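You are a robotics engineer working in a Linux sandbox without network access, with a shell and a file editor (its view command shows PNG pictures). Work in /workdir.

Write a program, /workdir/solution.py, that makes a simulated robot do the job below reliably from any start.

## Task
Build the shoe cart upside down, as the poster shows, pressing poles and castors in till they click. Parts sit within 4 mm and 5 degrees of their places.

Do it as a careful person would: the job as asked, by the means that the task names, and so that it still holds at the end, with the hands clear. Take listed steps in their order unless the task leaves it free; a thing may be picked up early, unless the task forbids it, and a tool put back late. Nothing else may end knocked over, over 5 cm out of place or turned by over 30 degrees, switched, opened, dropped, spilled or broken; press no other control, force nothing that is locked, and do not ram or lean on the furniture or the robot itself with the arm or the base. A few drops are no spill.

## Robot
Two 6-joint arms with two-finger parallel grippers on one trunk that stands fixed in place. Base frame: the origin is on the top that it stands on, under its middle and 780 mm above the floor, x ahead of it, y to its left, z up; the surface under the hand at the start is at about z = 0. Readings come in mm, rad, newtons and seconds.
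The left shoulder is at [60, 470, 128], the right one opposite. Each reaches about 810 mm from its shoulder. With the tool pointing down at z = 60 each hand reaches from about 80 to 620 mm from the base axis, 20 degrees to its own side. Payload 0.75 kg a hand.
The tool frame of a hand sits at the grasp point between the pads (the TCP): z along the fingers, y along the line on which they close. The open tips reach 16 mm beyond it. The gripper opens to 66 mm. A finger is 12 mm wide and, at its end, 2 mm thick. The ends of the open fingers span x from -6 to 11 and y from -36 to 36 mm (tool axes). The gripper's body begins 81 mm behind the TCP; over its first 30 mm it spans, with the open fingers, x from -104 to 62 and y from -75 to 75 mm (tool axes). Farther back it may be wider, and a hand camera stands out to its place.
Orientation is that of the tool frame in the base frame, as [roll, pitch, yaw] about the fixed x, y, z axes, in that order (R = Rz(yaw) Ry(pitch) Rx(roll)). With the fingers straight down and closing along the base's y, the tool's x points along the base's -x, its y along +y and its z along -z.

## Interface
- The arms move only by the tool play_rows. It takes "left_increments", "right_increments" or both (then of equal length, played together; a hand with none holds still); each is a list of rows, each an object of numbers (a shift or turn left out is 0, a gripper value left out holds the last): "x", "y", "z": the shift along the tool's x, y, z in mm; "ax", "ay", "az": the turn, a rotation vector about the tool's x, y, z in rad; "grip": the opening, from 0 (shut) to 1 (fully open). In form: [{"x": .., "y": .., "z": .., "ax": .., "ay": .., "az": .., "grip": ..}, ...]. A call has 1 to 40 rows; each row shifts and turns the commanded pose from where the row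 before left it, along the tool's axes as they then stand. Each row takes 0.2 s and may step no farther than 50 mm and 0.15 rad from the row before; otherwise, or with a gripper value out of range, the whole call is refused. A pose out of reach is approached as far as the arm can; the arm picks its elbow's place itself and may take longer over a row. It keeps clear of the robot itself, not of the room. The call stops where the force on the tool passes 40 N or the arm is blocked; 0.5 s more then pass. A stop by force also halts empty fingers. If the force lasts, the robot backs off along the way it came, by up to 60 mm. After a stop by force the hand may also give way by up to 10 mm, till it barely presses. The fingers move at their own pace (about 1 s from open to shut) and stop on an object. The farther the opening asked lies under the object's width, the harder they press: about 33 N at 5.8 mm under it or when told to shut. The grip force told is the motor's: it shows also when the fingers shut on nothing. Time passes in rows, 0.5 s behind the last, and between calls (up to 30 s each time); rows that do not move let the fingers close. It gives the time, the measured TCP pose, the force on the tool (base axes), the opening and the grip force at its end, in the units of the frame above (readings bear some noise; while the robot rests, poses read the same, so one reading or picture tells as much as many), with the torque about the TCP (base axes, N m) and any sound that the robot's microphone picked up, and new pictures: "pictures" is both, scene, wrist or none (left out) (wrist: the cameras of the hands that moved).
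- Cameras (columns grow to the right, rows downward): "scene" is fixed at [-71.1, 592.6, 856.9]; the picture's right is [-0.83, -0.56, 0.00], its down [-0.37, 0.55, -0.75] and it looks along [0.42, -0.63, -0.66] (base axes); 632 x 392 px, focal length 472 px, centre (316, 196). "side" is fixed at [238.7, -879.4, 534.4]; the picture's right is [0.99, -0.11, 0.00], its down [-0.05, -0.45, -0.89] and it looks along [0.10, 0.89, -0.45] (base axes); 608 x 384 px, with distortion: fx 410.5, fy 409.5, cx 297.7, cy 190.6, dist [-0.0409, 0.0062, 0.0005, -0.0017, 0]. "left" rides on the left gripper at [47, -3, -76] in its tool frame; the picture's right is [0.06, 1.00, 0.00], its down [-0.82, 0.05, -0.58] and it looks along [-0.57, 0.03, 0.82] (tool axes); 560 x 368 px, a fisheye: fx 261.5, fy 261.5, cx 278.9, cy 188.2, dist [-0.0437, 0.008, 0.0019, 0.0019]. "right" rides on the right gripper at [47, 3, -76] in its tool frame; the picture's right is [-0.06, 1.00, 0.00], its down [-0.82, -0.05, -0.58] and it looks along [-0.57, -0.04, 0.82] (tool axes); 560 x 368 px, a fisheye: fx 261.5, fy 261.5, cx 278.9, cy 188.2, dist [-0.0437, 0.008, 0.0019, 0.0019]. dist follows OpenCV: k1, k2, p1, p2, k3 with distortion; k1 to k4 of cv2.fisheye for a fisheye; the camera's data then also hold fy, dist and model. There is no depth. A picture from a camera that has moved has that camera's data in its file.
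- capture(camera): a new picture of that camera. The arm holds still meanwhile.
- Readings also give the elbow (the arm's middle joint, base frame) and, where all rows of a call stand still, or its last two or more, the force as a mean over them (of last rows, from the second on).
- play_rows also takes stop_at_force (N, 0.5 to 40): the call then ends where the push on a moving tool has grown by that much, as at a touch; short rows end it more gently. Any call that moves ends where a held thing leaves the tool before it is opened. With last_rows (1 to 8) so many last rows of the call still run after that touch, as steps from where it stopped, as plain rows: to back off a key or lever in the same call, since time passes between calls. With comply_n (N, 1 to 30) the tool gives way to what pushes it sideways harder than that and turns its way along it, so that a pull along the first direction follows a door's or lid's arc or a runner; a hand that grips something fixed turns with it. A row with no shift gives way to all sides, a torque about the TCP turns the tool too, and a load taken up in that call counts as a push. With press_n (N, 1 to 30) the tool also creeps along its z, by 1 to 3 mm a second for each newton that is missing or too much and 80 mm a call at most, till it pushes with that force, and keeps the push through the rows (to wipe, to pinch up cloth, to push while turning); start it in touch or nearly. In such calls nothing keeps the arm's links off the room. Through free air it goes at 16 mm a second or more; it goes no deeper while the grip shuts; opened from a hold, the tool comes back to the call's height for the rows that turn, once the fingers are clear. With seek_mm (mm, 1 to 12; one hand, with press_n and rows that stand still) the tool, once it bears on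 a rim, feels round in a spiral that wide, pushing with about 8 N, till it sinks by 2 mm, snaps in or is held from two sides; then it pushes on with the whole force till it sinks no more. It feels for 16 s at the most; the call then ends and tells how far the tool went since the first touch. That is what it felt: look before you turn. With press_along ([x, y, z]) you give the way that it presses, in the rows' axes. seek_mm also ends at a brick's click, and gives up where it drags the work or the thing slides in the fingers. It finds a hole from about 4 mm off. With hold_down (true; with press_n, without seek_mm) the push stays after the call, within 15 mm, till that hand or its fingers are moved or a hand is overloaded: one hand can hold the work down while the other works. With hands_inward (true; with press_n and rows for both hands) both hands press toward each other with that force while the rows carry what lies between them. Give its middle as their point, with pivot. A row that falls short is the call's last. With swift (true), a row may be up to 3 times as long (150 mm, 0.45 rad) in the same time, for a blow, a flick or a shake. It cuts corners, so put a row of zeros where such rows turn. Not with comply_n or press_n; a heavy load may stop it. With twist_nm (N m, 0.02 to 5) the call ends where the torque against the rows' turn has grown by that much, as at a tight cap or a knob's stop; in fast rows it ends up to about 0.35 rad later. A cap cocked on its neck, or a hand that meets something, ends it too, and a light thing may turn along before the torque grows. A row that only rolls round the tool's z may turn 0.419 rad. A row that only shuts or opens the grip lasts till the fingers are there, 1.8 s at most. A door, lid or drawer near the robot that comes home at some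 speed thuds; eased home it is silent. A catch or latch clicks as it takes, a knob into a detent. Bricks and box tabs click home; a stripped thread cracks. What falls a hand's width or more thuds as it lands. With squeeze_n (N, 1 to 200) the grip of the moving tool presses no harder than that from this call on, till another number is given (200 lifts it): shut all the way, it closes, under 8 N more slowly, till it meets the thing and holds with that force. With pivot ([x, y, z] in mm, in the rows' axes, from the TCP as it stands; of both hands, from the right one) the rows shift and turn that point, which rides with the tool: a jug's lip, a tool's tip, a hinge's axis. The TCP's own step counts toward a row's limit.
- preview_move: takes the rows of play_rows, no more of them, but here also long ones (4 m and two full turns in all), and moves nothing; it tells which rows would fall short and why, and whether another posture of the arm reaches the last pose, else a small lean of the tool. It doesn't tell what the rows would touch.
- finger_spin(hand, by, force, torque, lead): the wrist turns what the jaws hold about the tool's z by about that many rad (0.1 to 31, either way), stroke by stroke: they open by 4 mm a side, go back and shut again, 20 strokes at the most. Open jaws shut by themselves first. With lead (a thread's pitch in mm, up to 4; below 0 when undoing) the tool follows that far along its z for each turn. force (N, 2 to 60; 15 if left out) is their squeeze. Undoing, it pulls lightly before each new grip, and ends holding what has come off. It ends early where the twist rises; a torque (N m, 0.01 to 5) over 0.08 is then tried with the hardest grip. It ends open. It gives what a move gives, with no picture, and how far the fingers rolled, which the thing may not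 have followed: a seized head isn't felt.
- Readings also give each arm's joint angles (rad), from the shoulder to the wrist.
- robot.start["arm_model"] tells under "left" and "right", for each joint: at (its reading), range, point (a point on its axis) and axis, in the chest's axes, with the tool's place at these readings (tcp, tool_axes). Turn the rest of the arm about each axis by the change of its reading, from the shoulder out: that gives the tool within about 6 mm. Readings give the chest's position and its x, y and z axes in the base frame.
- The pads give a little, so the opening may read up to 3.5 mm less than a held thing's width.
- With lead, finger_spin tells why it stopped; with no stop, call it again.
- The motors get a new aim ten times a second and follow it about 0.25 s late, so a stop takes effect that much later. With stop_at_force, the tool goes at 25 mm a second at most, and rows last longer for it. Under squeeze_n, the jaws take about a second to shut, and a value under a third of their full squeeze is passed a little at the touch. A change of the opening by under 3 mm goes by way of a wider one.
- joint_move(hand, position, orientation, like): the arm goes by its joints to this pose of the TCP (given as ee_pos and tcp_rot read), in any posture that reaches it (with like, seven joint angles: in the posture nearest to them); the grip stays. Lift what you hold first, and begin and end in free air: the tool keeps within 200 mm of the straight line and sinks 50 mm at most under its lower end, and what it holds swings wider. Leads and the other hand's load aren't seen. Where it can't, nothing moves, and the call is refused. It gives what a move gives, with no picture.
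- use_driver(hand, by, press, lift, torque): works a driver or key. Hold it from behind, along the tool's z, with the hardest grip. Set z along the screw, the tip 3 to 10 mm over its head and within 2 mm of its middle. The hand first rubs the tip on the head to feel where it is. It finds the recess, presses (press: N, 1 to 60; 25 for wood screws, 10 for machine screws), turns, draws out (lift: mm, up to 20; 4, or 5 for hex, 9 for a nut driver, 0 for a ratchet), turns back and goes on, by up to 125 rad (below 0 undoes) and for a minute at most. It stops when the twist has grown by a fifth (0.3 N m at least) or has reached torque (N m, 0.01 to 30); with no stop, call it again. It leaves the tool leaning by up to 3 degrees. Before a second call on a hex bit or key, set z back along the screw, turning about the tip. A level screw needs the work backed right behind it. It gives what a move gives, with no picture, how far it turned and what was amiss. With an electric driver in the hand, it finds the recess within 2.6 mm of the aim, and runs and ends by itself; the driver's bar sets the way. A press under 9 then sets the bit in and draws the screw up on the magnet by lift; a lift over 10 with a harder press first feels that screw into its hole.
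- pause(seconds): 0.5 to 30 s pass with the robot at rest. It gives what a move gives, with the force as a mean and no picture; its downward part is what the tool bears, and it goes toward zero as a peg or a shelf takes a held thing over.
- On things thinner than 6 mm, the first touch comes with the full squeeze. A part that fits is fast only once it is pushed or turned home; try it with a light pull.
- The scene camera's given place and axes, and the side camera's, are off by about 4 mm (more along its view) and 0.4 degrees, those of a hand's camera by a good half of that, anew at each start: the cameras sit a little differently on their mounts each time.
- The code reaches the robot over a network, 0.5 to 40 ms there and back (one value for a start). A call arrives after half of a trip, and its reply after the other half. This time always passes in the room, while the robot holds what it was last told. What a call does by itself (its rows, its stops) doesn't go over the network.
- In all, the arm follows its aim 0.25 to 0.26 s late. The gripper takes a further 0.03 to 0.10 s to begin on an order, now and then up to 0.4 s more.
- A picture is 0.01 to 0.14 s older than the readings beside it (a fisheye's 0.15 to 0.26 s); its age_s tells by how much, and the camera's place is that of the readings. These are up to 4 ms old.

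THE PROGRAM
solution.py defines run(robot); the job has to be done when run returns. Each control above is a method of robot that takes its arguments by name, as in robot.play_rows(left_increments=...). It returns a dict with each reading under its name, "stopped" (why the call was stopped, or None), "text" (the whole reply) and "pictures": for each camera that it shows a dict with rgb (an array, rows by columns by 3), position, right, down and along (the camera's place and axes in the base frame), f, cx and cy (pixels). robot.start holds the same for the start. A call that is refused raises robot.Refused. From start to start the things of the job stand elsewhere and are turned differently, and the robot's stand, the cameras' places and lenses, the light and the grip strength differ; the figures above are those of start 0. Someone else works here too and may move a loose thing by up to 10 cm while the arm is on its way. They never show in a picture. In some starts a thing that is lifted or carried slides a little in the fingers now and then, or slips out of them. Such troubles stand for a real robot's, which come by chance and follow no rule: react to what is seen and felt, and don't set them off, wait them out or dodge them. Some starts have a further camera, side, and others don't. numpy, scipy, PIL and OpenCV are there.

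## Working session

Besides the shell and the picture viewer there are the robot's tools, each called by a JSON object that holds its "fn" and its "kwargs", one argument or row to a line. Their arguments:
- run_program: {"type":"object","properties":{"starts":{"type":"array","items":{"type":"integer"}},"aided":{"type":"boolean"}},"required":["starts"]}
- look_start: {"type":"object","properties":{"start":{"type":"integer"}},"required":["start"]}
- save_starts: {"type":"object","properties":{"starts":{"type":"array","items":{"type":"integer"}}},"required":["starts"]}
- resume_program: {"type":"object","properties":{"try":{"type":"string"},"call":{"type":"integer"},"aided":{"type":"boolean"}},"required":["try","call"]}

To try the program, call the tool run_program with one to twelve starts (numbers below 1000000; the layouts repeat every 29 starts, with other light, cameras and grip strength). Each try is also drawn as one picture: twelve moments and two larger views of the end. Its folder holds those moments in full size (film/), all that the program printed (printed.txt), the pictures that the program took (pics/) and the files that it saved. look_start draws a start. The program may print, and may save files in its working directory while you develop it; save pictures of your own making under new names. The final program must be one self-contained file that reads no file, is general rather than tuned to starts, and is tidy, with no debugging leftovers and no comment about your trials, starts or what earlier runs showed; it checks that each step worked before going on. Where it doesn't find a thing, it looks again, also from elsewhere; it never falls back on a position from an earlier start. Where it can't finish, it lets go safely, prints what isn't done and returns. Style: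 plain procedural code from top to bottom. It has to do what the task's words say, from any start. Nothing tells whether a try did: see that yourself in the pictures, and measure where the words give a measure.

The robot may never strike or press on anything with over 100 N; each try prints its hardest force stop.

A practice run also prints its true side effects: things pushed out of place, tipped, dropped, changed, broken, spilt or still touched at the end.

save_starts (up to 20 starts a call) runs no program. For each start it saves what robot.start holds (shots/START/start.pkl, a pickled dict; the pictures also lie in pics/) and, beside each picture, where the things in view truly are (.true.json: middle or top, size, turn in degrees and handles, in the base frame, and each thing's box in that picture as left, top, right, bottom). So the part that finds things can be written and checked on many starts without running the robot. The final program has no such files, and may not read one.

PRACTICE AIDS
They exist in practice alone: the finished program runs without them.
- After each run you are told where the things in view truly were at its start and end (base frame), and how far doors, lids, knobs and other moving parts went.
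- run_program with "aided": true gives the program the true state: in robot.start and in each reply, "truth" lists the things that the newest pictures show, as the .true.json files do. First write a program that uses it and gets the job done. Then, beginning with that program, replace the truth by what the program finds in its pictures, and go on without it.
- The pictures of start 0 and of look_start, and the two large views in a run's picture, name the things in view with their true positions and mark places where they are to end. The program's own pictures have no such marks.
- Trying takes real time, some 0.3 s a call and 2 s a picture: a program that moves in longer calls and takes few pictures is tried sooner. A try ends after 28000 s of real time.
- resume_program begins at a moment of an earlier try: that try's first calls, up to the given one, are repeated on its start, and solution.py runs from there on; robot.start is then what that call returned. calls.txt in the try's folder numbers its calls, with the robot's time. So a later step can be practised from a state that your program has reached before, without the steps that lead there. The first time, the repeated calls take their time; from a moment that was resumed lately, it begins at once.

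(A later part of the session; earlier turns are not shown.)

```bash
cd /workdir; cat src/80_grips.py src/82_pick.py
```

```text
# ---------------------------------------------------------------- ways to hold a part

def grips(kind, centres, angles, depth, width, cost=0, firm=True):
    """Tool poses in a part's frame. A centre's y is the line of closing, its z the way of approach.

    The centre lies depth beyond the TCP. Only a firm grip serves to fit the part.
    """
    poses = [C @ ry(angle * DEG) @ rz(flip) @ shift(x=-3, z=-depth)
             for C, angle, flip in product(np.reshape(centres, (-1, 4, 4)), angles, (0, np.pi))]
    return [Record(pose=T, width=width, cost=cost, firm=firm) for T in poses
            if clearance(balls_at(SHAPES[kind], inv(T)), PALM.blocks) > 10]


def across(heights):
    return shift(z=heights) @ ry(90 * DEG)


def stem_grips(angles, depth, cost):
    """Grips on a castor's stem. It is short, so the hand's camera should see it from the side."""
    some = grips("castor", rz(steps(0, 330, 30) * DEG) @ across(2.5), angles, depth, STEM, cost, False)
    for grip in some:
        grip.cost += 3 * (grip.pose[2, :3] @ (-.37, 0, .93)) ** 2
    return some


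# Across its round, a castor can roll between the pads; from its face, it may roll right out of them.
ROUND = AXLE @ rz(np.array([-120, -105, -135, -90]) * DEG)
STEM = 7  # the width of a castor's stem
GRIPS = {
    "pole": (grips("pole", across(140), (-40, -20, 0, 20, 40), 4, 15)
             + grips("pole", across([105, 175]), (-40, -20, 0, 20, 40), 4, 15, .6)
             + grips("pole", across(140), (-20, 0, 20), 11, 15, 1.2)),
    "sleeve": (grips("sleeve", across(17), (0, 20, 40, 60), 10, 22)
               + grips("sleeve", across(26), (-30, -15, 0, 15, 25, 35, 45, 60), 9, 22, .2)
               + grips("sleeve", across(26), (75, 90), 6, 22, .2)
               + grips("sleeve", shift(z=17) @ rx(90 * DEG), (0,), 9, 34, 2, False)),
    "castor": (grips("castor", shift(3, 0, 46), steps(40, 200, 20), 3, 35)
               + grips("castor", shift(11.7, 0, 46), steps(-150, 30, 20), 5, 35, 1.5, False)
               + grips("castor", shift(11.7, 0, 46), steps(0, 340, 20), 15, 35, 2, False)
               + grips("castor", shift(11.7, 0, 46), steps(80, 220, 20), 23, 35, 3.5, False)
               + grips("castor", ROUND[:2], steps(-120, -60, 15), 5, 43, .6, False)
               + grips("castor", ROUND, steps(60, 120, 15), 5, 43, .6, False)
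               + grips("castor", ROUND[:2], (-140, -40, 40, 140), 5, 43, 2.5, False)
               + grips("castor", ROUND[2:], (40, 140), 5, 43, 2.5, False)
               + grips("castor", ROUND, (-160, -20, 0, 20, 160, 180), 2, 43, 6, False)
               + stem_grips((-13, -25), 8, .8) + stem_grips([-50], 10, 1.1) + stem_grips((-15, -30), 14, 3))}
SPINS, END_OVER_END = rz(steps(0, 345, 15) * DEG), shift(z=34) @ rx(np.pi)
# The turns that leave a part as it was, and those that it may be fitted with.
ALIKE = {"pole": SPINS, "sleeve": np.vstack([SPINS, SPINS @ END_OVER_END]), "castor": SPINS[:1]}
FITTING = {**ALIKE, "castor": SPINS}
# How each may be set down on the table, the steadiest way first.
RESTING = {"pole": [ry(90 * DEG)], "sleeve": [np.eye(4), ry(90 * DEG)],
           "castor": [ry(52 * DEG), rx(90 * DEG), rx(-90 * DEG)]}
# How high in the cart each part's lower end sits, and how far it slides to get there.
SEAT = {"pole": 8, "blue shelf": 268, "sleeve": 302, "castor": 321}
ENTRY = {"pole": 26, "blue shelf": 48, "sleeve": 14, "castor": 15}
HOPELESS = 40  # a cost above that of any way that is possible
SPARE = 16  # by how much the fingers open wider than the part


def column(records, name):
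    return np.array([vars(record)[name] for record in records])


def present_grip(part):
    return Record(pose=inv(part.pose), width=part.grip.width, cost=0, firm=part.grip.firm)


def seat_of(kind, corner):
    return S.white.pose @ shift(*SOCKETS[corner], SEAT[kind])


def tightness(room):
    """The cost of having so little room. The models are roomy, so a slight overlap is a last resort."""
    return np.where(room > -5, 2.5 * np.clip(1 - room / 8, 0, None) ** 2 + 3 * np.clip(-1 - room, 0, None), np.inf)


def way_costs(hand, kind, some_grips, stations, blocks, wider=0):
    """By grip and turn, the cost of passing through tool poses given by station, grip and turn."""
    q, possible = posture(hand, np.array(stations))
    possible = possible.all(0) & (sweep(q, q[0]).max(0) < 300)
    costs, widths = np.full(possible.shape, np.inf), column(some_grips, "width")[:, None] + wider
    holds = inv(column(some_grips, "pose"))
    for width in np.unique(widths[possible.any(1)]):
        i, j = np.nonzero(possible & (widths == width))
        if len(i):
            wide, narrow = (arm_clearance(hand, q[:, i, j], min(width + spare, 66), blocks).min(0)
                            for spare in (SPARE, SPARE / 2))
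            own = tightness(forearm_clearance(hand, q[:, i, j], kind, holds[i]).min(0) - 10)
            costs[i, j] = strain(q[:, i, j]).max(0) + np.minimum(tightness(wide), tightness(narrow) + 1) + own
    return costs + column(some_grips, "cost")[:, None]


def picking_ways(hand, part, more_blocks=(), slants=(0,)):
    """The costs of picking a part up, by grip and turn; the turns, and how much wider the fingers
    must open for each. Where no grip fits, they come at a slant and turn the part as they shut."""
    middle, slants = at(middle_of(part)), np.repeat(slants, len(ALIKE[part.kind])) * DEG
    alike = np.resize(ALIKE[part.kind], (len(slants), 4, 4))
    turns, wider = inv(part.pose) @ middle @ rz(slants) @ inv(middle) @ part.pose @ alike, (40 * abs(slants)).round()
    T = part.pose @ turns @ column(GRIPS[part.kind], "pose")[:, None]
    costs = way_costs(hand, part.kind, GRIPS[part.kind], [T, backed(T, 25), backed(T, 60), raised(T, 45)],
                      [*obstacles(but=part), *more_blocks], wider)
    if costs.min() > 5 and part.kind == "castor" and not slants.any():
        return picking_ways(hand, part, more_blocks, (0, -13, 13, -26, 26))
    return Record(costs=costs + .5 * (1 + T[..., 2, 2]) + wider / 4, turns=turns, wider=wider)


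def fitting_costs(hand, kind, some_grips, corner):
    """Grips are the better the more plainly the hand's own camera sees the part meet its seat."""
    seat, holds = seat_of(kind, corner), column(some_grips, "pose")
    T = seat @ FITTING[kind] @ holds[:, None]
    costs = way_costs(hand, kind, some_grips, [T, backed(T, 45), raised(T, ENTRY[kind] + 30)], obstacles())
    cameras, widths = holds @ S.mount[hand], column(some_grips, "width")
    dip = np.arcsin(unit(cameras[:, :3, 3])[:, 2]) / DEG
    mouth, seen = apply(inv(cameras), grid((-6, 6), (-6, 6), (0, -10, -22))), 0 * dip
    for width in np.unique(widths):
        seen[widths == width] = share_in_view(hand, width, mouth[widths == width])
    usable = column(some_grips, "firm") & (seen > .6)
    return costs + np.where(usable, 6 * (1 - seen) + ((dip - 38) / 40) ** 2, np.inf)[:, None]


def taking_costs(kind, held):
    """By grip and turn, how tightly the other hand's fingers pass those that hold the part."""
    T = inv(held.pose) @ ALIKE[kind] @ column(GRIPS[kind], "pose")[:, None]
    costs, widths = np.full(T.shape[:2], np.inf), column(GRIPS[kind], "width")
    for width in np.unique(widths):
        some = (T[..., 2, 2] < .05) & (widths == width)[:, None]
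        if some.any():
            room = np.min([clearance(balls_at(finger_shape(width + mine), backed(T[some], back)),
                                     finger_shape(held.width + its).blocks, 14)
                           for mine, back, its in ((0, 0, 0), (0, 0, SPARE), (SPARE, 0, 0), (SPARE, 15, 0))], 0)
            costs[some] = np.where(room > 4.5, ((14 - room) / 6) ** 2 + 1.5 * (1 + T[some][:, 2, 2]) ** 2, np.inf)
    return costs + column(GRIPS[kind], "cost")[:, None] + 2.5


@lru_cache(None)
def taking_table(kind):
    return np.array([taking_costs(kind, held).min(1) for held in GRIPS[kind]])


def finishing_costs(kind, corner):
    """By hand and grip, the cost of getting a held part fitted, with up to three hand-overs."""
    costs = {hand: fitting_costs(hand, kind, GRIPS[kind], corner).min(1) for hand in OTHER}
    for _ in range(3):
        costs = {hand: np.minimum(costs[hand], (taking_table(kind) + costs[OTHER[hand]]).min(1))
                 for hand in OTHER}
    return costs


def cheapest_pick(part, ways, onward):
    """The best way to pick a part up and go on with it: its cost, hand and grip, and the hand's aim."""
    hand = min(OTHER, key=lambda hand: (ways[hand].costs + onward[hand][:, None]).min())
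    costs = ways[hand].costs + onward[hand][:, None]
    i, j = np.unravel_index(costs.argmin(), costs.shape)
    grip = GRIPS[part.kind][i]
    aim = Record(pose=ways[hand].turns[j] @ grip.pose, width=grip.width + ways[hand].wider[j])
    return min(costs.min(), HOPELESS), hand, grip, aim


def best_pick(parts, onwards):
    """The part, hand, grip and aim for the first corner that leave good parts for the other corners.
    For each corner, onwards gives the costs of going on with each grip."""
    table = []
    for part in parts:
        ways = {hand: picking_ways(hand, part) for hand in OTHER}
        for way in ways.values():
            way.costs += part.misses * (1 + 2 * S.random.random(way.costs.shape))
        table.append([cheapest_pick(part, ways, onward) for onward in onwards])
    orders = [order for order in permutations(range(len(parts))) if order and table[order[0]][0][0] < HOPELESS]
    if not orders:
        raise Trouble("no part is found that can be picked up")
    first = min(orders, key=lambda order: sum(table[k][n][0] for n, k in enumerate(order)))[0]
    return parts[first], *table[first][0][1:]


# ---------------------------------------------------------------- picking up and handing over

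def own_view(hand):
    """A new view whose camera counts as being just where its arm says."""
    return held_still(take(hand)[0])


def registered(view, item):
    """The view with its camera moved so that the thing, where it is known to be, suits the picture."""
    found = search([held_still(view)], item)
    return with_pose(view, item.pose @ inv(found.poses[0]) @ view.pose), found.scores[0]


def in_fingers(part, slack=1):
    """A held part, which may have slid or turned between the pads."""
    return thing([part], tool(part.on), slack * np.array([3, .7, 3, .015, .07, .015]))


def check_hold(hand):
    """Make sure that the hand still holds its part; else that is lost, somewhere below."""
    part = S.held[hand]
    if opening(hand) < max(part.grip.width - 5, 3):
        lose(part)
        set_fingers(hand, part.grip.width + SPARE)
        raise Trouble(f"the {part.kind} slipped out of the {hand} hand")


def set_free(part, pose):
    """Note that the part is in no hand any more, and where it is now."""
    S.held = {hand: None if held is part else held for hand, held in S.held.items()}
    part.on, part.pose = "table", pose


def lose(part):
    """Note that the part has to be looked for, beginning where it last was."""
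    S.last_seen[part.kind] = middle_of(part)
    set_free(part, place_of(part))
    if part is not S.blue:
        forget(part)


def look_in_hand(part):
    """See how the part sits between the fingers."""
    hand, view = part.on, own_view(part.on)
    check_hold(hand)
    found = search([view], in_fingers(part))
    if found.scores[0] < .5:
        found = max(found, search([view], in_fingers(part, 3), seeds=6), key=lambda f: f.scores[0])
    part.pose = inv(tool(hand)) @ found.places[0]


def shut(hand):
    try:
        set_fingers(hand, 0)
    except Trouble:
        glide(hand, backed(tool(hand), 2), 7)
        set_fingers(hand, 0)


def grasp(hand, part, grip):
    """Shut the fingers and make sure that they hold the part as they should."""
    shut(hand)
    if grip.width == STEM and abs(opening(hand) - STEM) > 3.8:  # on the collar, or past the stem's end
        toward_collar = grip.pose[2, :3]
        T = tool(hand) @ at(-4 * toward_collar if opening(hand) > STEM else 4 * toward_collar + [0, 0, 2])
        set_fingers(hand, STEM + SPARE)
        glide(hand, [backed(T, 12), T], 7)
        shut(hand)
    if abs(opening(hand) - grip.width) > 3.8:
        set_fingers(hand, grip.width + SPARE)
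        withdraw(hand)
        raise Trouble(f"the {hand} hand did not get hold of the {part.kind}")
    S.held[hand], part.on, part.pose, part.grip = part, hand, inv(grip.pose), grip


def withdraw(hand, length=45):
    glide(hand, backed(tool(hand), length), 12)


def open_for(hand, T, width, blocks):
    """Open the fingers for a part of that width, less wide where things stand close."""
    q = reach(hand, np.array([T, backed(T, 25)]))
    wide, narrow = (arm_clearance(hand, q, min(width + spare, 66), blocks).min() for spare in (SPARE, SPARE / 2))
    set_fingers(hand, width + (SPARE if wide > min(narrow - 1, 3) else SPARE / 2))


def approach(hand, grip, locate):
    """Bring the open fingers round a part, led by looks that tell its pose as this arm sees it.
    Gives how far they have stayed short."""
    for back in (40, 32, 32):
        goal = locate() @ grip.pose
        off = norm(apply(inv(tool(hand)), [goal[:3, 3]])[0, :2])
        if back < 40 and off < 3.5:
            break
        settle(hand, backed(goal, back), goal[:3, 2], [(0, 0, 0)], 1.5)
    glide(hand, goal, 7)
    return (inv(tool(hand)) @ goal)[2, 3]


def pick(part, hand, grip, aim):
    def locate():
        found = search([own_view(hand)], loose(part, part.pose, 6, .06))
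        if found.scores[0] < .45:
            lose(part)
            raise Trouble(f"the {part.kind} is not where it was")
        part.pose = found.places[0]
        return part.pose

    part.misses += 1
    rest(OTHER[hand])
    open_for(hand, part.pose @ aim.pose, aim.width, obstacles(but=part))
    travel(hand, reach(hand, backed(part.pose @ aim.pose, 60)))
    if approach(hand, aim, locate) > 2:
        glide(hand, raised(tool(hand), 1), 7)  # the tips must not press on the table as they shut
    part.inspected = False
    grasp(hand, part, grip)
    glide(hand, raised(tool(hand), 45), 8)
    look_in_hand(part)


def meeting(part, grip):
    """Postures for the giver and, a little short of the part, the taker; or None."""
    giver, taker, n = part.on, OTHER[part.on], 8000
    T = frame(Rotation.random(n, S.random).as_matrix(), S.random.uniform((150, -220, 130), (480, 280, 520), (n, 3)))
    G = T @ part.pose @ grip.pose
    given, possible = posture(giver, np.array([T, backed(T, 45)]))
    taken, also = posture(taker, np.array([G, backed(G, 65)]))
    some = np.flatnonzero(possible.all(0) & also.all(0) & (sweep(*given) < 200) & (sweep(*taken) < 250))
    costs = 2 * (strain(given).max(0) + strain(taken).max(0)) + sweep(given[0], S.q[giver]) / 900 + T[:, 2, 3] / 250
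    blocks = obstacles(but=part)
    some = some[(arm_clearance(giver, given[:, some], opening(giver), blocks, part, True).min(0) > 25)
                & (arm_clearance(taker, taken[:, some], 66, blocks, None, True).min(0) > 25)]
    for k in some[costs[some].argsort()][:60]:
        bulk = blocks_of(arm_bodies(giver, given[0, k])[:2] + [(PALM, T[k])])
        if arm_clearance(taker, taken[:, k], grip.width + SPARE, bulk).min() > 10:
            return given[0, k], taken[1, k]
    return None


def hand_over(part, costs):
    """Pass the part to the other hand, by the cheapest grip for which the two can meet."""
    giver, taker, kind = part.on, OTHER[part.on], part.kind
    for i, j in np.c_[np.unravel_index(costs.argsort(None)[:12], costs.shape)]:
        grip = Record(**{**vars(GRIPS[kind][i]), "pose": ALIKE[kind][j] @ GRIPS[kind][i].pose})
        postures = costs[i, j] < np.inf and meeting(part, grip)
        if postures:
            break
    else:
        raise Trouble(f"no way to hand the {kind} over")

    def locate():
        view, item = take(taker)[0], loose(part, place_of(part), 7, .04)
        found = fit([registered(view, item)[0]], [loose(part, place_of(part), .2, .002)])
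        if found.scores[0] < .4:
            raise Trouble(f"the {taker} hand does not see the {kind}")
        return view.pose @ inv(found.cameras[0]) @ found.places[0]

    rest(taker)
    set_fingers(taker, grip.width + SPARE)
    travel(giver, postures[0])
    look_in_hand(part)
    travel(taker, postures[1])
    width = part.grip.width
    approach(taker, grip, locate)
    grasp(taker, part, grip)
    S.held[giver] = None
    relax(giver)
    set_fingers(giver, width + SPARE)
    withdraw(giver)
    look_in_hand(part)


def put_down(part):
    """Set a held small part on a free place of the table, clear of the cart and the shelf's way."""
    hand, kind, n = part.on, part.kind, 40000
    way, lean = S.random.integers(len(RESTING[kind]), size=n), S.random.random(n) ** 2 * 80 * DEG
    poses = (at(S.random.uniform((110, -380, 0), (560, 400, 0), (n, 3))) @ rz(S.random.uniform(0, 7, n)) @ rx(lean)
             @ rz(S.random.uniform(0, 7, n)) @ np.array(RESTING[kind])[way] @ S.random.choice(ALIKE[kind], n))
    balls = balls_at(SHAPES[kind], poses)
    poses = raised(poses, 2 - (balls[..., 2] - balls[..., 3]).min(1))
    T = poses @ inv(part.pose)
    q, possible = posture(hand, np.array([T, raised(T, 70), backed(T, 45)]))
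    some = np.flatnonzero(possible.all(0) & (T[:, 2, 2] < -.3) & (sweep(q, q[0]).max(0) < 300))
    blocks = obstacles(hand) + (built_cart() if kind in DRUMS else [])
    needed = [moved(S.white.pose, block((-205, 205), (-140, 600 if S.blue.on == "table" else 140), (0, 99)))]
    free = clearance(balls_at(SHAPES[kind], poses[some]), blocks[1:] + needed, 60)
    costs = 8 * lean[some] + way[some] + strain(q[0, some]) + (60 - free) / 12 + HOPELESS * (free < 20)
    some, costs = some[costs.argsort()[:1500]], np.sort(costs)[:1500]
    costs += tightness(arm_clearance(hand, q[:, some], opening(hand) + SPARE, blocks).min(0) - 3)
    if costs.min(initial=HOPELESS) >= HOPELESS:
        raise Trouble(f"no place to lay the {kind} down")
    best = some[costs.argmin()]
    travel(hand, q[1, best])
    glide(hand, T[best], 8)
    set_fingers(hand, part.grip.width + SPARE)
    lose(part)
    withdraw(hand)
```

```bash
cd /workdir; cat src/84_fit.py src/95_job.py
```

```text
# ---------------------------------------------------------------- fitting a part to the cart

CLICKING = ("pole", "castor")
PUSH = {"pole": 26, "blue shelf": 8, "sleeve": 6, "castor": 14}  # N, the most that is used
HOVER = 8  # how far over the rim a part is lined up


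def cart_about(pivot, slack, turn):
    return thing([S.white] + [p for p in S.parts if p.on == "cart"], pivot, np.repeat([slack, turn], 3))


def narrowed(view, point, radius):
    """The view with no more than what lies round the point."""
    local = apply(inv(view.pose), [point])[0]
    rows, columns = np.indices(view.usable.shape)
    x, y = project(view.lens, local)
    near = np.hypot(columns - x, rows - y) < radius * view.lens["f"] / norm(local)
    return Record(**{**vars(view), "usable": view.usable * near, "spread": view.spread / 4})


def places_in(view, item, point, radius):
    """The likeliest shifts of a thing across a view, judged round its point, each with its merit."""
    axes = np.linalg.svd([point - view.pose[:3, 3]])[2][1:]
    shifts, result = grid(*[steps(-24, 24, 1.2)] * 2) @ axes, []
    doubts = (norm(shifts, axis=1) / 70) ** 2
    merits = agreement([narrowed(view, point, radius)], item, at(shifts), 1.2) - doubts
    for _ in range(4):
        k = merits.argmax()
        merits[norm(shifts - shifts[k], axis=1) < 4] = -np.inf
        found = judged([narrowed(view, point + shifts[k], radius)],
                       with_pose(item, at(shifts[k]) @ item.pose), (3, 2, 2))
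        result.append((found.poses[0, :3, 3] - point, found.merit - doubts[k]))
    return result


def offset_between(views, ends, rims):
    """Where an end lies from a rim, given where each view shows them; and how far the views disagree."""
    rays = unit(ends - column(views, "pose")[:, :3, 3])
    across = np.eye(3) - rays[:, None] * rays[..., None]
    seen = np.einsum("nij,nj->ni", across, ends - rims)
    offset = np.linalg.solve(across.sum(0) + 1e-6 * np.eye(3), seen.sum(0))
    return offset, norm(across @ offset - seen)


def sight(part, corner, own, side):
    """Measure a held part, and give its seat in the same arm's frame.

    Its own hand's view and one from the side each tell how the part's end and the seat's rim
    lie to each other across that view, which no error of the camera's place spoils.
    """
    hand, views = part.on, [held_still(own), held_still(side)]
    check_hold(hand)
    part.pose = inv(tool(hand)) @ search(views[:1], in_fingers(part)).places[0]
    seat = seat_of(part.kind, corner)
    end, rim = place_of(part)[:3, 3], (seat @ shift(z=ENTRY[part.kind]))[:3, 3]
    held, cart = thing([part], place_of(part), np.repeat([2, .01], 3)), cart_about(at(rim), 2, .005)
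    choices = []
    for picks in product(places_in(views[1], held, end, 60), *[places_in(v, cart, rim, 32) for v in views]):
        shifts = np.array([np.zeros(3)] + [move for move, _ in picks]).reshape(2, 2, 3)
        offset, doubt = offset_between(views, end + shifts[0], rim + shifts[1])
        choices.append((sum(merit for _, merit in picks) - (doubt / 8) ** 2, shifts[0, 1], offset))
    _, side_error, offset = max(choices, key=lambda choice: choice[0])
    side, cart = with_pose(side, at(-side_error) @ side.pose), with_pose(cart, at(end - offset))
    views[1] = held_still(side)
    fits = [fit([narrowed(view, end - offset / 2, 22 + norm(offset) / 2)], [held, cart], (3, 2, 2))
            for view in views]
    offset, doubt = offset_between(views, *column(fits, "poses")[..., :3, 3].transpose(1, 0, 2))
    if column(fits, "scores").mean(0).min() < .25 or doubt > 4:
        S.last_seen["white shelf"] = middle_of(S.white)
        raise Trouble(f"the {part.kind} or its seat is not seen")
    part.pose = inv(tool(hand)) @ fit([views[0], side], [in_fingers(part, .7)], (4, 3, 2, 2)).places[0]
    return at(place_of(part)[:3, 3] - offset - rim) @ seat


def home_for(part, seat):
    """The tool pose at which the held part would sit on the seat, turned as little as may be."""
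    R = inv(seat) @ place_of(part)
    spin = np.arctan2(R[1, 0] - R[0, 1], R[0, 0] + R[1, 1])
    return seat @ rz(np.pi * round(spin / np.pi) if part is S.blue else spin) @ inv(part.pose)


def height_over(seat, part):
    return (inv(seat) @ place_of(part))[2, 3]


def poise(part, seat):
    """Bring the part just over its seat's rim. Gives the ways in which the joints are to go on."""
    ends = np.c_[SOCKETS, np.zeros(4)] if part is S.blue else [(0, 0, 0)]
    hover = raised(home_for(part, seat), ENTRY[part.kind] + HOVER)
    return settle(part.on, hover, -seat[:3, 2], apply(part.pose, ends), *((1.5, 9) if part is S.blue else (.9,)))


def push_toward(hand, T, way, force):
    """Command the tool to T, and so far beyond that it pushes with the force if it is held there."""
    q = reach(hand, T)
    drive(hand, [q + lead(hand, q, way) + S.trim[hand] + bend_under(hand, q, force)] * 2, 4)


def press(part, seat, way):
    """Lead the part down onto its seat, pushing harder as it is held up, though only lightly
    while it is still on the rim. Gives how far it has stayed over the seat."""
    hand, entry, clicks, down = part.on, ENTRY[part.kind], S.clicks, -seat[:3, 2]
    give = down @ jacobian(hand, S.q[hand]).T @ bend_under(hand, S.q[hand], down)  # mm / N
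    home, push, height = home_for(part, seat), 0, height_over(seat, part)
    for _ in range(30):
        inside = height < entry - 4
        step = np.clip(5 * give, 2.5, 9 if inside and height > 7 else 4)
        push_toward(hand, at(-down * (min(height, entry + 1) - step)) @ home, way, push * down)
        last, height = height, height_over(seat, part)
        push += 4 * (last - height < 1)
        limit = PUSH[part.kind] if inside else min(PUSH[part.kind], 8)
        if S.clicks > clicks or push > limit or height < (-6 if part.kind in CLICKING else 1):
            break
    relax(hand)
    return height


def bring_home(part, measure, is_home):
    """Line the part up by measures of its seat and press it home, as often as it takes. Gives the seat."""
    hand, entry, clicks = part.on, ENTRY[part.kind], S.clicks
    for aside in ((0, 0), (0, 0), (1.2, 0), (-.8, 1), (-.8, -1), (0, 0)):
        for k in range(4):
            seat = measure()
            off = norm((inv(seat) @ place_of(part))[:2, 3])
            way = poise(part, seat @ shift(*aside))
            if k and off < 4.5:
                break
        try:
            height = press(part, seat @ shift(*aside), way)
        except Trouble as trouble:
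            print(trouble)
            height = height_over(seat, part)
        if S.clicks > clicks if part.kind in CLICKING else is_home(height):
            return seat
        check_hold(hand)
        glide(hand, raised(tool(hand), entry + HOVER + 2 - height), 6)
    raise Trouble(f"the {part.kind} does not go home")


def let_go(part, pose):
    """Release a part that now has that pose in the cart."""
    hand = part.on
    set_fingers(hand, part.grip.width + SPARE)
    part.on, part.pose, S.held[hand] = "cart", pose, None
    withdraw(hand)


def swept(part, home):
    """The bodies that an arm and its part will pass through on the way home and back."""
    postures = reach(part.on, np.array([home, backed(home, 45), raised(home, ENTRY[part.kind])]))
    return [b for q in postures for b in arm_bodies(part.on, q)] + [(SHAPES[part.kind], home @ part.pose)]


def follow_cart(corner, seat):
    """Move the cart's model part of the way to where that corner has been found."""
    arm, error = np.r_[SOCKETS[corner], 0], (inv(S.white.pose) @ seat)[:2, 3] - SOCKETS[corner]
    turned = np.cross(arm, np.r_[error, 0])[2] / (arm @ arm)
    S.white.pose = S.white.pose @ shift(*.3 * error) @ rz(.25 * turned)


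def is_seen(part, view):
    """Whether the view shows the part where it is taken to be."""
    view = registered(view, cart_about(at(middle_of(part)), 7, .01))[0]
    return judged([held_still(view)], loose(part, place_of(part), 1.5, .02), (3, 2, 2)).merit > .4


def insert(part, corner):
    """Fit the held part at its corner while the other hand watches, and let go of it."""
    hand, kind, watcher = part.on, part.kind, OTHER[part.on]
    turned = FITTING[kind][fitting_costs(hand, kind, [present_grip(part)], corner).argmin()]
    home = seat_of(kind, corner) @ turned @ inv(part.pose)
    if turned[2, 2] < 0:
        part.pose = part.pose @ END_OVER_END
    rest(watcher)
    travel(hand, reach(hand, raised(home, ENTRY[kind] + 28)))
    point, eye = (seat_of(kind, corner) @ shift(z=ENTRY[kind] + 8))[:3, 3], (tool(hand) @ S.mount[hand])[:3, 3]
    views = (look_at(watcher, point, distance, (8, 55), [eye], avoid=swept(part, home)) for distance in (130, 200, 300))
    fresh = [next((view for view in views if view), None)]
    if not fresh[0]:
        raise Trouble(f"the {kind}'s seat cannot be watched")

    def measure():
        return sight(part, corner, *(take(hand) + [fresh.pop()] if fresh else take(hand, watcher)))

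    try:
        seat = bring_home(part, measure, lambda height: height < 7)
    except Trouble:
        for sleeve in of_kind("sleeve", "cart"):
            if sleeve.corner == corner and not is_seen(sleeve, take(watcher)[0]):
                lose(sleeve)
        raise
    part.corner = corner
    let_go(part, shift(*SOCKETS[corner], SEAT[kind]) @ inv(seat) @ home_for(part, seat) @ part.pose)
    follow_cart(corner, seat)
    if kind not in CLICKING and not is_seen(part, take(watcher)[0]):
        lose(part)
        raise Trouble(f"the {kind} has not stayed on its pole")


def deliver(part, corner, onward):
    """Hand the part over till a hand holds it so that it can fit it, then fit it."""
    for _ in range(5):
        held = present_grip(part)
        passing = taking_costs(part.kind, held) + onward[OTHER[part.on]][:, None]
        if fitting_costs(part.on, part.kind, [held], corner).min() < passing.min():
            return insert(part, corner)
        hand_over(part, passing + (part.misses - 1) * S.random.random(passing.shape))
    raise Trouble(f"found no grip to fit the {part.kind} with")


# ---------------------------------------------------------------- the job

def begin(robot):
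    S.robot, S.reply, S.cameras = robot, robot.start, list(robot.start["pictures"])
    S.random, S.clicks, S.margin = np.random.default_rng(0), 0, 30
    S.clutter_height = 85  # till the parts are found, they may stand anywhere
    S.parts, S.white_tint, S.command, S.trim, S.mount = [], {}, {}, {}, {}
    S.lenses, S.last_seen = robot.start["pictures"], {}
    S.q = {hand: read_joints(hand) for hand in OTHER}
    S.errors = {hand: 0 * ERROR_SPREAD for hand in OTHER}
    S.held = {hand: None for hand in OTHER}
    for hand in OTHER:
        read = frame(Rotation.from_euler("xyz", S.reply[hand + "_tcp_rot"]).as_matrix(),
                     S.reply[hand + "_ee_pos"])
        S.mount[hand] = inv(read) @ camera_pose(S.reply["pictures"][hand])
        measure_mount(hand)
    for hand in OTHER:
        take_up(hand)
    S.white, S.blue = (new_part(kind, shift(z=-500)) for kind in ("white shelf", "blue shelf"))
    view = make_view("scene", robot.start["pictures"]["scene"])
    guess_white(view)
    note_room([view], 0, 20)


def recover():
    """After a trouble, note what has slipped out of the hands, and lift them clear."""
    call("pause", seconds=1)
    for hand in OTHER:
        try:
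            if S.held[hand]:
                check_hold(hand)
        except Trouble as trouble:
            print(trouble)


def persist(attempts, step, *arguments):
    """Try a step till it works."""
    for _ in range(attempts):
        try:
            return step(*arguments)
        except Trouble as trouble:
            print("trying again:", trouble)
            recover()
    raise Trouble(f"{step.__name__} did not work in {attempts} attempts")


def find_parts(kind):
    """Make sure that the parts of a kind that are still to be fitted are known well enough to pick."""
    for _ in range(3):
        if len(of_kind(kind)) < 4:
            survey([kind], S.last_seen.pop(kind, None))
        for part in [p for p in of_kind(kind, "table") if kind == "castor" and not p.inspected]:
            found = inspect(part)
            if found:
                part.pose, part.inspected = found.places[0], True
            else:
                lose(part)
        if kind not in S.last_seen:
            break


def empty_hands():
    for part in list(filter(None, S.held.values())):
        set_shelf_down() if part is S.blue else put_down(part)


def make_room(kind):
    """Lay parts elsewhere that the cart would put out of reach, even if it creeps a little."""
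    cart = built_cart() + [moved(shift(x=10), one) for one in built_cart()]

    def ease(part, more_blocks=()):
        return min(picking_ways(hand, part, more_blocks).costs.min() for hand in OTHER)

    for _ in range(4):
        empty_hands()
        find_parts(kind)
        awkward = [p for p in of_kind(kind) if ease(p, cart) > 5 and ease(p, cart) > ease(p) + 2.5]
        if not awkward:
            return
        pick(*best_pick(awkward, [{hand: np.zeros(len(GRIPS[kind])) for hand in OTHER}] * len(awkward)))
    empty_hands()


def open_corners(kind):
    """The far corners come first, as parts at the near ones would be in the way."""
    return [corner for corner in range(4) if corner not in [p.corner for p in of_kind(kind, "cart")]]


def fit_next(kind):
    """Fit a part of that kind at the first of the corners that are still open."""
    if S.last_seen.pop("white shelf", None) is not None:
        find_again(S.white)
    part, corners = S.held["left"] or S.held["right"], open_corners(kind)
    if part:
        part.misses += 1
        if part.misses % 3 == 0 or part.kind != kind:
            empty_hands()
            part = None
    onwards = [finishing_costs(kind, corner) for corner in corners]
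    if part:
        look_in_hand(part)
    else:
        find_parts(kind)
        part, *way = best_pick(of_kind(kind, "table"), onwards)
        pick(part, *way)
    deliver(part, corners[0], onwards[0])


def missing():
    """The kinds of part that are not all on the cart yet, in the poster's order."""
    return [kind for kind in SEAT if (S.blue.on != "cart" if kind == "blue shelf" else open_corners(kind))]


def build_on():
    kind = missing()[0]
    fit_blue_shelf() if kind == "blue shelf" else fit_next(kind)


def prepare():
    find_shelves()
    calibrate()
    survey(("pole", "castor", "sleeve"))
    S.clutter_height = 45


def run(robot):
    begin(robot)
    try:
        prepare()
        persist(3, uncover_white)
        for kind in DRUMS:
            persist(5, make_room, kind)
        for _ in range(20):
            if missing():
                persist(9, build_on)
    except Trouble as trouble:
        print("giving up:", trouble)
    for step, *arguments in ([empty_hands], [rest, "left"], [rest, "right"]):
        try:
            persist(2, step, *arguments)
        except Trouble as trouble:
            print(trouble)
    print("not fitted yet: " + ", ".join(missing()) if missing() else "the cart is built")
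```

```bash
cd /workdir; cat src/86_shelf.py
```

```text
# ---------------------------------------------------------------- the blue shelf

# Lying flat, the shelf offers only its low rim, and that grip cannot bear it level. So the left hand
# tips it up by the rim, leans it on the left poles, and then takes it across its thickness.
PINCH = Record(pose=shift(0, -106.5, 16.5) @ rx(12 * DEG) @ ry(np.pi) @ shift(-3.4, 0, -17), width=18, firm=False)
# An edge grip aims at the shelf's middle from a slant, and the hand leans from that aim.
EDGE_GRIPS = [Record(pose=shift(z=12) @ rz(-slant) @ shift(y=-101) @ rx(-90 * DEG) @ ry(lean) @ shift(-3),
                     lean=lean, width=23, firm=True)
              for slant, lean in np.array([(0, 0), (2.5, 0), (5, 0), (5, 5), (5, 10), (5, 15)]) * DEG]
STEEP, LEANING = 78 * DEG, 75.5 * DEG
LIFT = shift(0, 30, 40)  # takes the leaning shelf off the table and the poles


def tipped(flat, angle):
    """A shelf's pose once it is tipped up about its left lower edge."""
    return flat @ shift(y=115) @ rx(-angle) @ shift(y=-115)


def laid_flat(pose):
    """The level pose from which a shelf is tipped to about that pose."""
    return at((pose @ shift(y=115))[:3, 3] * [1, 1, 0]) @ rz(heading(pose)) @ shift(y=-115)


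def tilt_of(pose):
    return np.arccos(min(pose[2, 2], 1))


def find_again(shelf):
    """Look for the blue shelf on the table, or for the cart, from one place after another."""
    top = S.blue if S.blue.on == "cart" else shelf
    for hand, aside in product(OTHER, (0, -80, 80)):
        point = middle_of(top) + [0, aside, 0]
        show = point + grid((-200, 200), (-130, 130), [0])
        view = None if S.held[hand] else look_at(hand, point, 330, (15 if point[2] > 200 else 40, 85), show=show)
        if view and (find_cart if shelf is S.white else find_shelf)(shelf, [held_still(view)]):
            return
    raise Trouble(f"the {shelf.kind} is not found")


def take_shelf(grip, gap):
    """Take the blue shelf with the left hand."""
    pivot = S.blue.pose @ at(grip.pose[:3, 3])
    shelf = thing([S.blue], pivot, (6, 6, 5, .02, .01, .015) if grip.firm else (5, 6, 3, .012, .008, .015))
    if not grip.firm:
        shelf.bodies = [(GROOVED, shelf.bodies[0][1])]

    def locate():
        view = own_view("left")
        found = search([view], shelf)
        if found.scores[0] < .35:
            lose(S.blue)
            raise Trouble("the blue shelf is not where it was")
        S.blue.pose = found.places[0]
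        return S.blue.pose @ shift(z=2 if grip.firm else -2)

    rest("right")
    set_fingers("left", gap)
    travel("left", reach("left", backed(S.blue.pose @ grip.pose, 44 if grip.firm else 60)))
    approach("left", grip, locate)
    grasp("left", S.blue, grip)


def move_by_rim(target, angle):
    """Tip the blue shelf up by its rim to that angle, and take it to the level pose that target() gives."""
    take_shelf(PINCH, 29)
    origin, start, flat = laid_flat(place_of(S.blue)), tilt_of(place_of(S.blue)), target()
    glide("left", tipped(origin, np.linspace(start + 6 * DEG, angle, 12)) @ PINCH.pose, 9)
    check_hold("left")
    lift = 12 if angle == STEEP else 0
    way = [raised(tipped(T, angle), lift) for T in (origin, shift(y=lift) @ flat)] + [raised(tipped(flat, angle), -3)]
    glide("left", way @ PINCH.pose, 8)
    check_hold("left")


def release_rim(angle):
    """Let the shelf that is held by its rim come to rest at that angle."""
    flat, tilt = laid_flat(place_of(S.blue)), tilt_of(place_of(S.blue))
    if angle == 0:
        glide("left", raised(tipped(flat, np.linspace(tilt, 0, 12)), -2) @ PINCH.pose, 7)
    set_fingers("left", 32)
    set_free(S.blue, tipped(flat, angle))
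    withdraw("left", 60)


def uncover_white():
    """Where the blue shelf lies on the white one, lay it beside that."""
    over_white = moved(S.white.pose, block((-178, 178), (-113, 113), (0, 90), 13))
    if S.blue.on == "left":
        release_rim(0)
    if S.last_seen.pop("blue shelf", None) is not None:
        find_again(S.blue)
    if clearance(balls_at(SHAPES["blue shelf"], S.blue.pose), [over_white]) < 0:
        move_by_rim(lambda: laid_flat(S.white.pose) @ shift(-15, 252), 18 * DEG)
        release_rim(0)


def leaning_place():
    """The level pose from which the blue shelf, tipped up, leans on the left poles."""
    touch = (S.white.pose @ shift(0, SOCKETS[0, 1] + 8, 230 * np.sin(LEANING)))[:3, 3]
    return at(touch * [1, 1, 0]) @ rz(heading(S.white.pose)) @ shift(y=230 * np.cos(LEANING) - 115)


def shelf_seat():
    return S.white.pose @ shift(z=SEAT["blue shelf"])


def turning_way(grip, stops):
    """Tool poses for rows of x, y, z, heading and swing, at none of which the shelf's weight
    turns it between the pads."""
    return at(stops[:, :3]) @ rz(stops[:, 3] * DEG) @ rx((stops[:, 4] + 180) * DEG) @ ry(grip.lean)


def plan_turning():
    """A grip on the leaning shelf's upper edge, and a way to turn it round as it hangs and to
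    swing it level over the poles. A first guess is improved by small random changes."""
    blocks = obstacles("left", S.blue)

    def cost(grip, stops):
        start, home = S.blue.pose @ grip.pose, shelf_seat() @ rz(np.pi) @ grip.pose
        way = straight_way(LIFT @ start, [*turning_way(grip, stops), raised(home, ENTRY["blue shelf"] + 44)], 30)
        q = posture("left", np.array([backed(start, 44), start, *way, home, backed(home, 40)]))[0]
        room = min(arm_clearance("left", q, 46, blocks).min() + 20,
                   clearance(balls_at(SHAPES["blue shelf"], way @ inv(grip.pose)), blocks).min())
        beyond = np.maximum(LOW - q, q - HIGH).clip(0).max(1)
        jerk = np.abs(np.diff(q, axis=0)).max() > 1
        return (2 * strain(q).mean() + 100 * (beyond ** 2).sum() + (max(40 - room, 0) / 15) ** 2
                + HOPELESS * jerk + 3 * grip.lean + (norm(stops - guess) / 250) ** 2)

    stops = guess = np.array([(335, 290, 335, 15, 0), (335, 360, 335, 100, 0), (335, 360, 335, 180, 0),
                              (335, 360, 355, 180, 45), (335, 360, 375, 180, 90)]) + [0, S.white.pose[1, 3], 0, 0, 0]
    grip = min(EDGE_GRIPS, key=lambda grip: cost(grip, stops))
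    least = cost(grip, stops)
    for _ in range(400):
        changed = stops + S.random.normal(size=stops.shape) * [12, 12, 8, 6, 0] * (S.random.random((5, 1)) < .4)
        changed[-1, 2] = max(changed[-1, 2], 372)
        least, stops = min((least, stops), (cost(grip, changed), changed), key=lambda pair: pair[0])
    if least > 6:
        raise Trouble("no way to turn the blue shelf")
    return grip, [*turning_way(grip, stops), raised(shelf_seat(), ENTRY["blue shelf"] + 44) @ rz(np.pi) @ grip.pose]


def shelf_in_cart(views):
    """The blue shelf's pose in the cart, as views of both show it."""
    cart = cart_about(shelf_seat(), 8, .02)
    views = [Record(**{**vars(registered(view, cart)[0]), "spread": view.spread}) for view in views]
    shelf = thing([S.blue], place_of(S.blue) @ at(S.blue.grip.pose[:3, 3]), (6, 6, 6, .04, .015, .03))
    found = search(views, shelf, [cart_about(shelf_seat(), 1e-3, 1e-6)], seeds=5)
    if found.scores.min() < .3:
        raise Trouble("the blue shelf or the poles are not seen")
    return inv(found.places[1]) @ found.places[0]


def highest_corner(pose):
    return apply(pose, np.c_[SOCKETS, np.zeros(4)])[:, 2].max() - SEAT["blue shelf"]


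def lower_shelf():
    """Lower the level shelf onto the poles' tips while the right hand watches, and let go."""
    point = (shelf_seat() @ shift(0, -70, 55))[:3, 3]
    show = apply(shelf_seat(), grid((-175, 175), (-105, 105), (20, 80)))
    avoid, eyes = swept(S.blue, home_for(S.blue, shelf_seat())), []

    def measure():
        views = take("right") if eyes else []
        for _ in range(4):
            if len(views) < 2:
                view = look_at("right", point, 240, (-15, 35), [v.pose[:3, 3] for v in views], show, avoid=avoid)
                views += [view] if view else []
        check_hold("left")
        if len(views) < 2:
            raise Trouble("the blue shelf cannot be watched")
        eyes.append(views[-1].pose)
        seen = S.white.pose @ shelf_in_cart(views)
        error = at((tool("left") - seen @ S.blue.grip.pose)[:3, 3])
        S.blue.pose = inv(tool("left")) @ error @ seen
        return error @ shelf_seat()

    bring_home(S.blue, measure, lambda height: height < 20 and highest_corner(shelf_in_cart(take("right"))) < 25)
    let_go(S.blue, shift(z=SEAT["blue shelf"]) @ rz(np.pi))
    if highest_corner(shelf_in_cart(take("right"))) > 4:
        print("the blue shelf is not quite down")


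def set_shelf_down():
    """Take the held shelf back the way it has come."""
    if not S.blue.grip.firm:
        return release_rim(0)
    way = np.array(S.blue.way)
    come = norm(untwist(inv(way) @ tool("left")) * [1, 1, 1, 150, 150, 150], axis=1).argmin()
    glide("left", way[come::-1], 10)
    set_fingers("left", 46)
    set_free(S.blue, place_of(S.blue))
    withdraw("left")


def fit_blue_shelf():
    """Get the blue shelf onto the poles, from wherever it is."""
    if S.blue.on == "left":
        S.blue.misses += 1
        if not S.blue.grip.firm or S.blue.misses % 2 == 0:
            set_shelf_down()
    if S.last_seen.pop("blue shelf", None) is not None:
        find_again(S.blue)
    if S.blue.on == "table":
        if tilt_of(S.blue.pose) < 45 * DEG:
            move_by_rim(leaning_place, STEEP)
            release_rim(LEANING)
        grip, way = plan_turning()
        take_shelf(grip, 46)
        S.blue.way = [tool("left"), LIFT @ tool("left"), *way]
        glide("left", S.blue.way[1:], 12)
        check_hold("left")
    if S.blue.on == "left":
        lower_shelf()
```

```bash
cd /workdir; grep -h HEARD runs/032_start*/out.txt | sed 's/^\[[^]]*\] *//' | sort | uniq -c; grep -n -B14 -A6 "pop" runs/032_start41/out.txt | cut -c1-260 | head -120
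```

```text
      3 HEARD ['heard: pop']
     55 HEARD ['heard: snap']
      2 HEARD ['heard: thud']
301-[697 2066s]   arrived [-0.1  0.8  0.2 -0.1 -0.1  0. ]
302-[698 2068s]    shut left 34.2
303-[698 2068s]   < grasp left 34.2 | true [209.0, 63.0, 490.0] y51 t115 mine [204.8  61.  489.4]
304-[703 2076s]   < look_in_hand v162 0.54 [ 0.4  0.6  1.7 -0.9  1.9  1. ] gap 34.2
305-[703 2076s]  > insert castor left 0 w35 [ 2. -1. 46.] z[ 0.8 -0.   0.5]
306-[711 2109s]   < sight v164 off [-1.2 -6.4 24.9] tilt [0.2 0.2] local [ 3.2  2.5 -2.9] doubt 0.48 sc [0.51, 0.58] | true [555.0, 106.0, 382.0] y178 t2 mine [553.9 112.5 380.7]
307-[713 2116s]   < poise off [-0.6 -0.8  6.2] tilt [ 0.2 -0. ]
308-[716 2120s]   < sight v166 off [ 0.4 -0.8  3.9] tilt [ 0.3 -0. ] local [ 2.6  2.3 -1.7] doubt 0.1 sc [0.55, 0.54] | true [556.0, 111.0, 361.0] y178 t1 mine [555.  117.  360.6]
309-[717 2123s]   < poise off [ 0.8 -0.9  7.8] tilt [0.2 0.2]
310-[718 2125s]       step push 0 gap 34.2 F [ 2.1 -0.4  2.1] | true [555.0, 111.0, 354.0] y178 t2 mine [554.1 116.5 352.8] | true [556.0, 122.0, 319.0] y-64 t178
311-[719 2127s]       step push 0 gap 34.2 F [ 0.5 -0.5  1.2] | true [556.0, 111.0, 345.0] y178 t1 mine [555.4 116.1 344.3] | true [556.0, 122.0, 319.0] y-64 t178
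312-[720 2129s]       step push 0 gap 34.2 F [-0.2 -0.8  3.4] | true [556.0, 111.0, 345.0] y178 t1 mine [554.6 116.6 344.9] | true [556.0, 122.0, 319.0] y-64 t178
313-[721 2133s]    HEARD ['heard: snap']
314-[721 2133s]       step push 4 gap 34.2 F [ 2.9 -1.4 12.1] | true [556.0, 112.0, 344.0] y178 t2 mine [555.  117.2 343.1] | true [556.0, 122.0, 319.0] y-64 t178
315:[722 2137s]    HEARD ['heard: pop']
316-[722 2137s]   < press height 1.23 [ 0.5 -0.3] F [-4.8  1.7 -1.6] 11.0/2 2.5/1 3.0/3 1.2/12 1.3/-2
317-[724 2139s]   rss 366
318-[724 2139s]  < insert white [386.4  12.3   4.4] 0.08 | true [389.0, 11.0, 21.0] y-1 t2 mine [386.5  13.   21.4]
319-[724 2139s] CHECKPOINT state_724.pkl
320-[724 2139s] < fit_next None
321-[724 2139s] > fit_next castor [1, 2, 3]
--
370-[811 2334s]  > insert castor left 2 w35 [-2.  0. 48.] z[ 0.7  0.  -0.8]
371-[819 2367s]   < sight v187 off [-3.9  4.3 27.4] tilt [-0.7 -0.9] local [ 2.9 -3.7  0.1] doubt 0.14 sc [0.48, 0.64] | true [215.0, 122.0, 386.0] y151 t1 mine [212.8 118.8 385.8]
372-[821 2373s]   < poise off [-0.1 -0.6  7.3] tilt [-0.3  0.1]
373-[824 2379s]   < sight v189 off [-2.7 -4.5  9.4] tilt [0.1 1.1] local [ 4.1 -0.7 -1.5] doubt 0.53 sc [0.5, 0.6] | true [216.0, 114.0, 367.0] y150 t2 mine [215.4 113.  366.8]
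374-[826 2385s]   < poise off [ 0.4 -1.3  6.7] tilt [-0.1 -0.1]
375-[829 2389s]   < sight v191 off [ 0.1 -0.4  8.2] tilt [-0.3 -0.4] local [ 4.3 -0.9 -2.1] doubt 0.43 sc [0.53, 0.6] | true [218.0, 117.0, 365.0] y150 t2 mine [218.3 116.2 364.7]
376-[830 2393s]   < poise off [ 0.5 -0.2  8. ] tilt [-0.  -0.1]
377-[831 2395s]       step push 0 gap 34.2 F [ 3.6 -2.6  3.2] | true [219.0, 117.0, 355.0] y150 t2 mine [218.6 116.4 354.6] | true [224.0, 125.0, 319.0] y8 t2
378-[832 2397s]       step push 0 gap 34.2 F [ 3.4 -3.1  2.4] | true [219.0, 117.0, 351.0] y150 t2 mine [218.7 116.3 350.9] | true [224.0, 125.0, 319.0] y8 t2
379-[833 2400s]       step push 0 gap 34.2 F [ 3.2 -1.8  2.5] | true [219.0, 116.0, 347.0] y150 t2 mine [218.7 115.2 346.2] | true [224.0, 125.0, 319.0] y8 t2
380-[834 2403s]       step push 0 gap 34.2 F [ 3.8 -2.5  3.9] | true [218.0, 116.0, 345.0] y150 t2 mine [218.  115.4 344.6] | true [224.0, 125.0, 319.0] y8 t2
381-[835 2406s]       step push 0 gap 34.2 F [ 3.5 -1.7  5.3] | true [218.0, 116.0, 345.0] y150 t2 mine [217.7 115.6 344. ] | true [224.0, 125.0, 319.0] y8 t2
382-[836 2409s]    HEARD ['heard: snap']
383-[836 2409s]       step push 4 gap 34.2 F [ 3.5 -1.2  6.3] | true [217.0, 115.0, 344.0] y150 t2 mine [217.5 114.9 343.1] | true [223.0, 125.0, 319.0] y8 t2
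384:[837 2411s]    HEARD ['heard: pop']
385-[837 2411s]   < press height 1.4 [-0.5 -1.4] F [-1.8  1.4  0.2] 13.0/3 9.4/2 4.6/2 3.0/4 2.4/5 1.4/6 1.5/0
386-[839 2414s]   rss 366
387-[839 2414s]  < insert white [387.1  11.9   4.4] -0.13 | true [389.0, 11.0, 21.0] y-1 t2 mine [387.1  12.6  21.4]
388-[839 2414s] CHECKPOINT state_839.pkl
389-[839 2414s] < fit_next None
390-[839 2414s] > fit_next castor [3]
```

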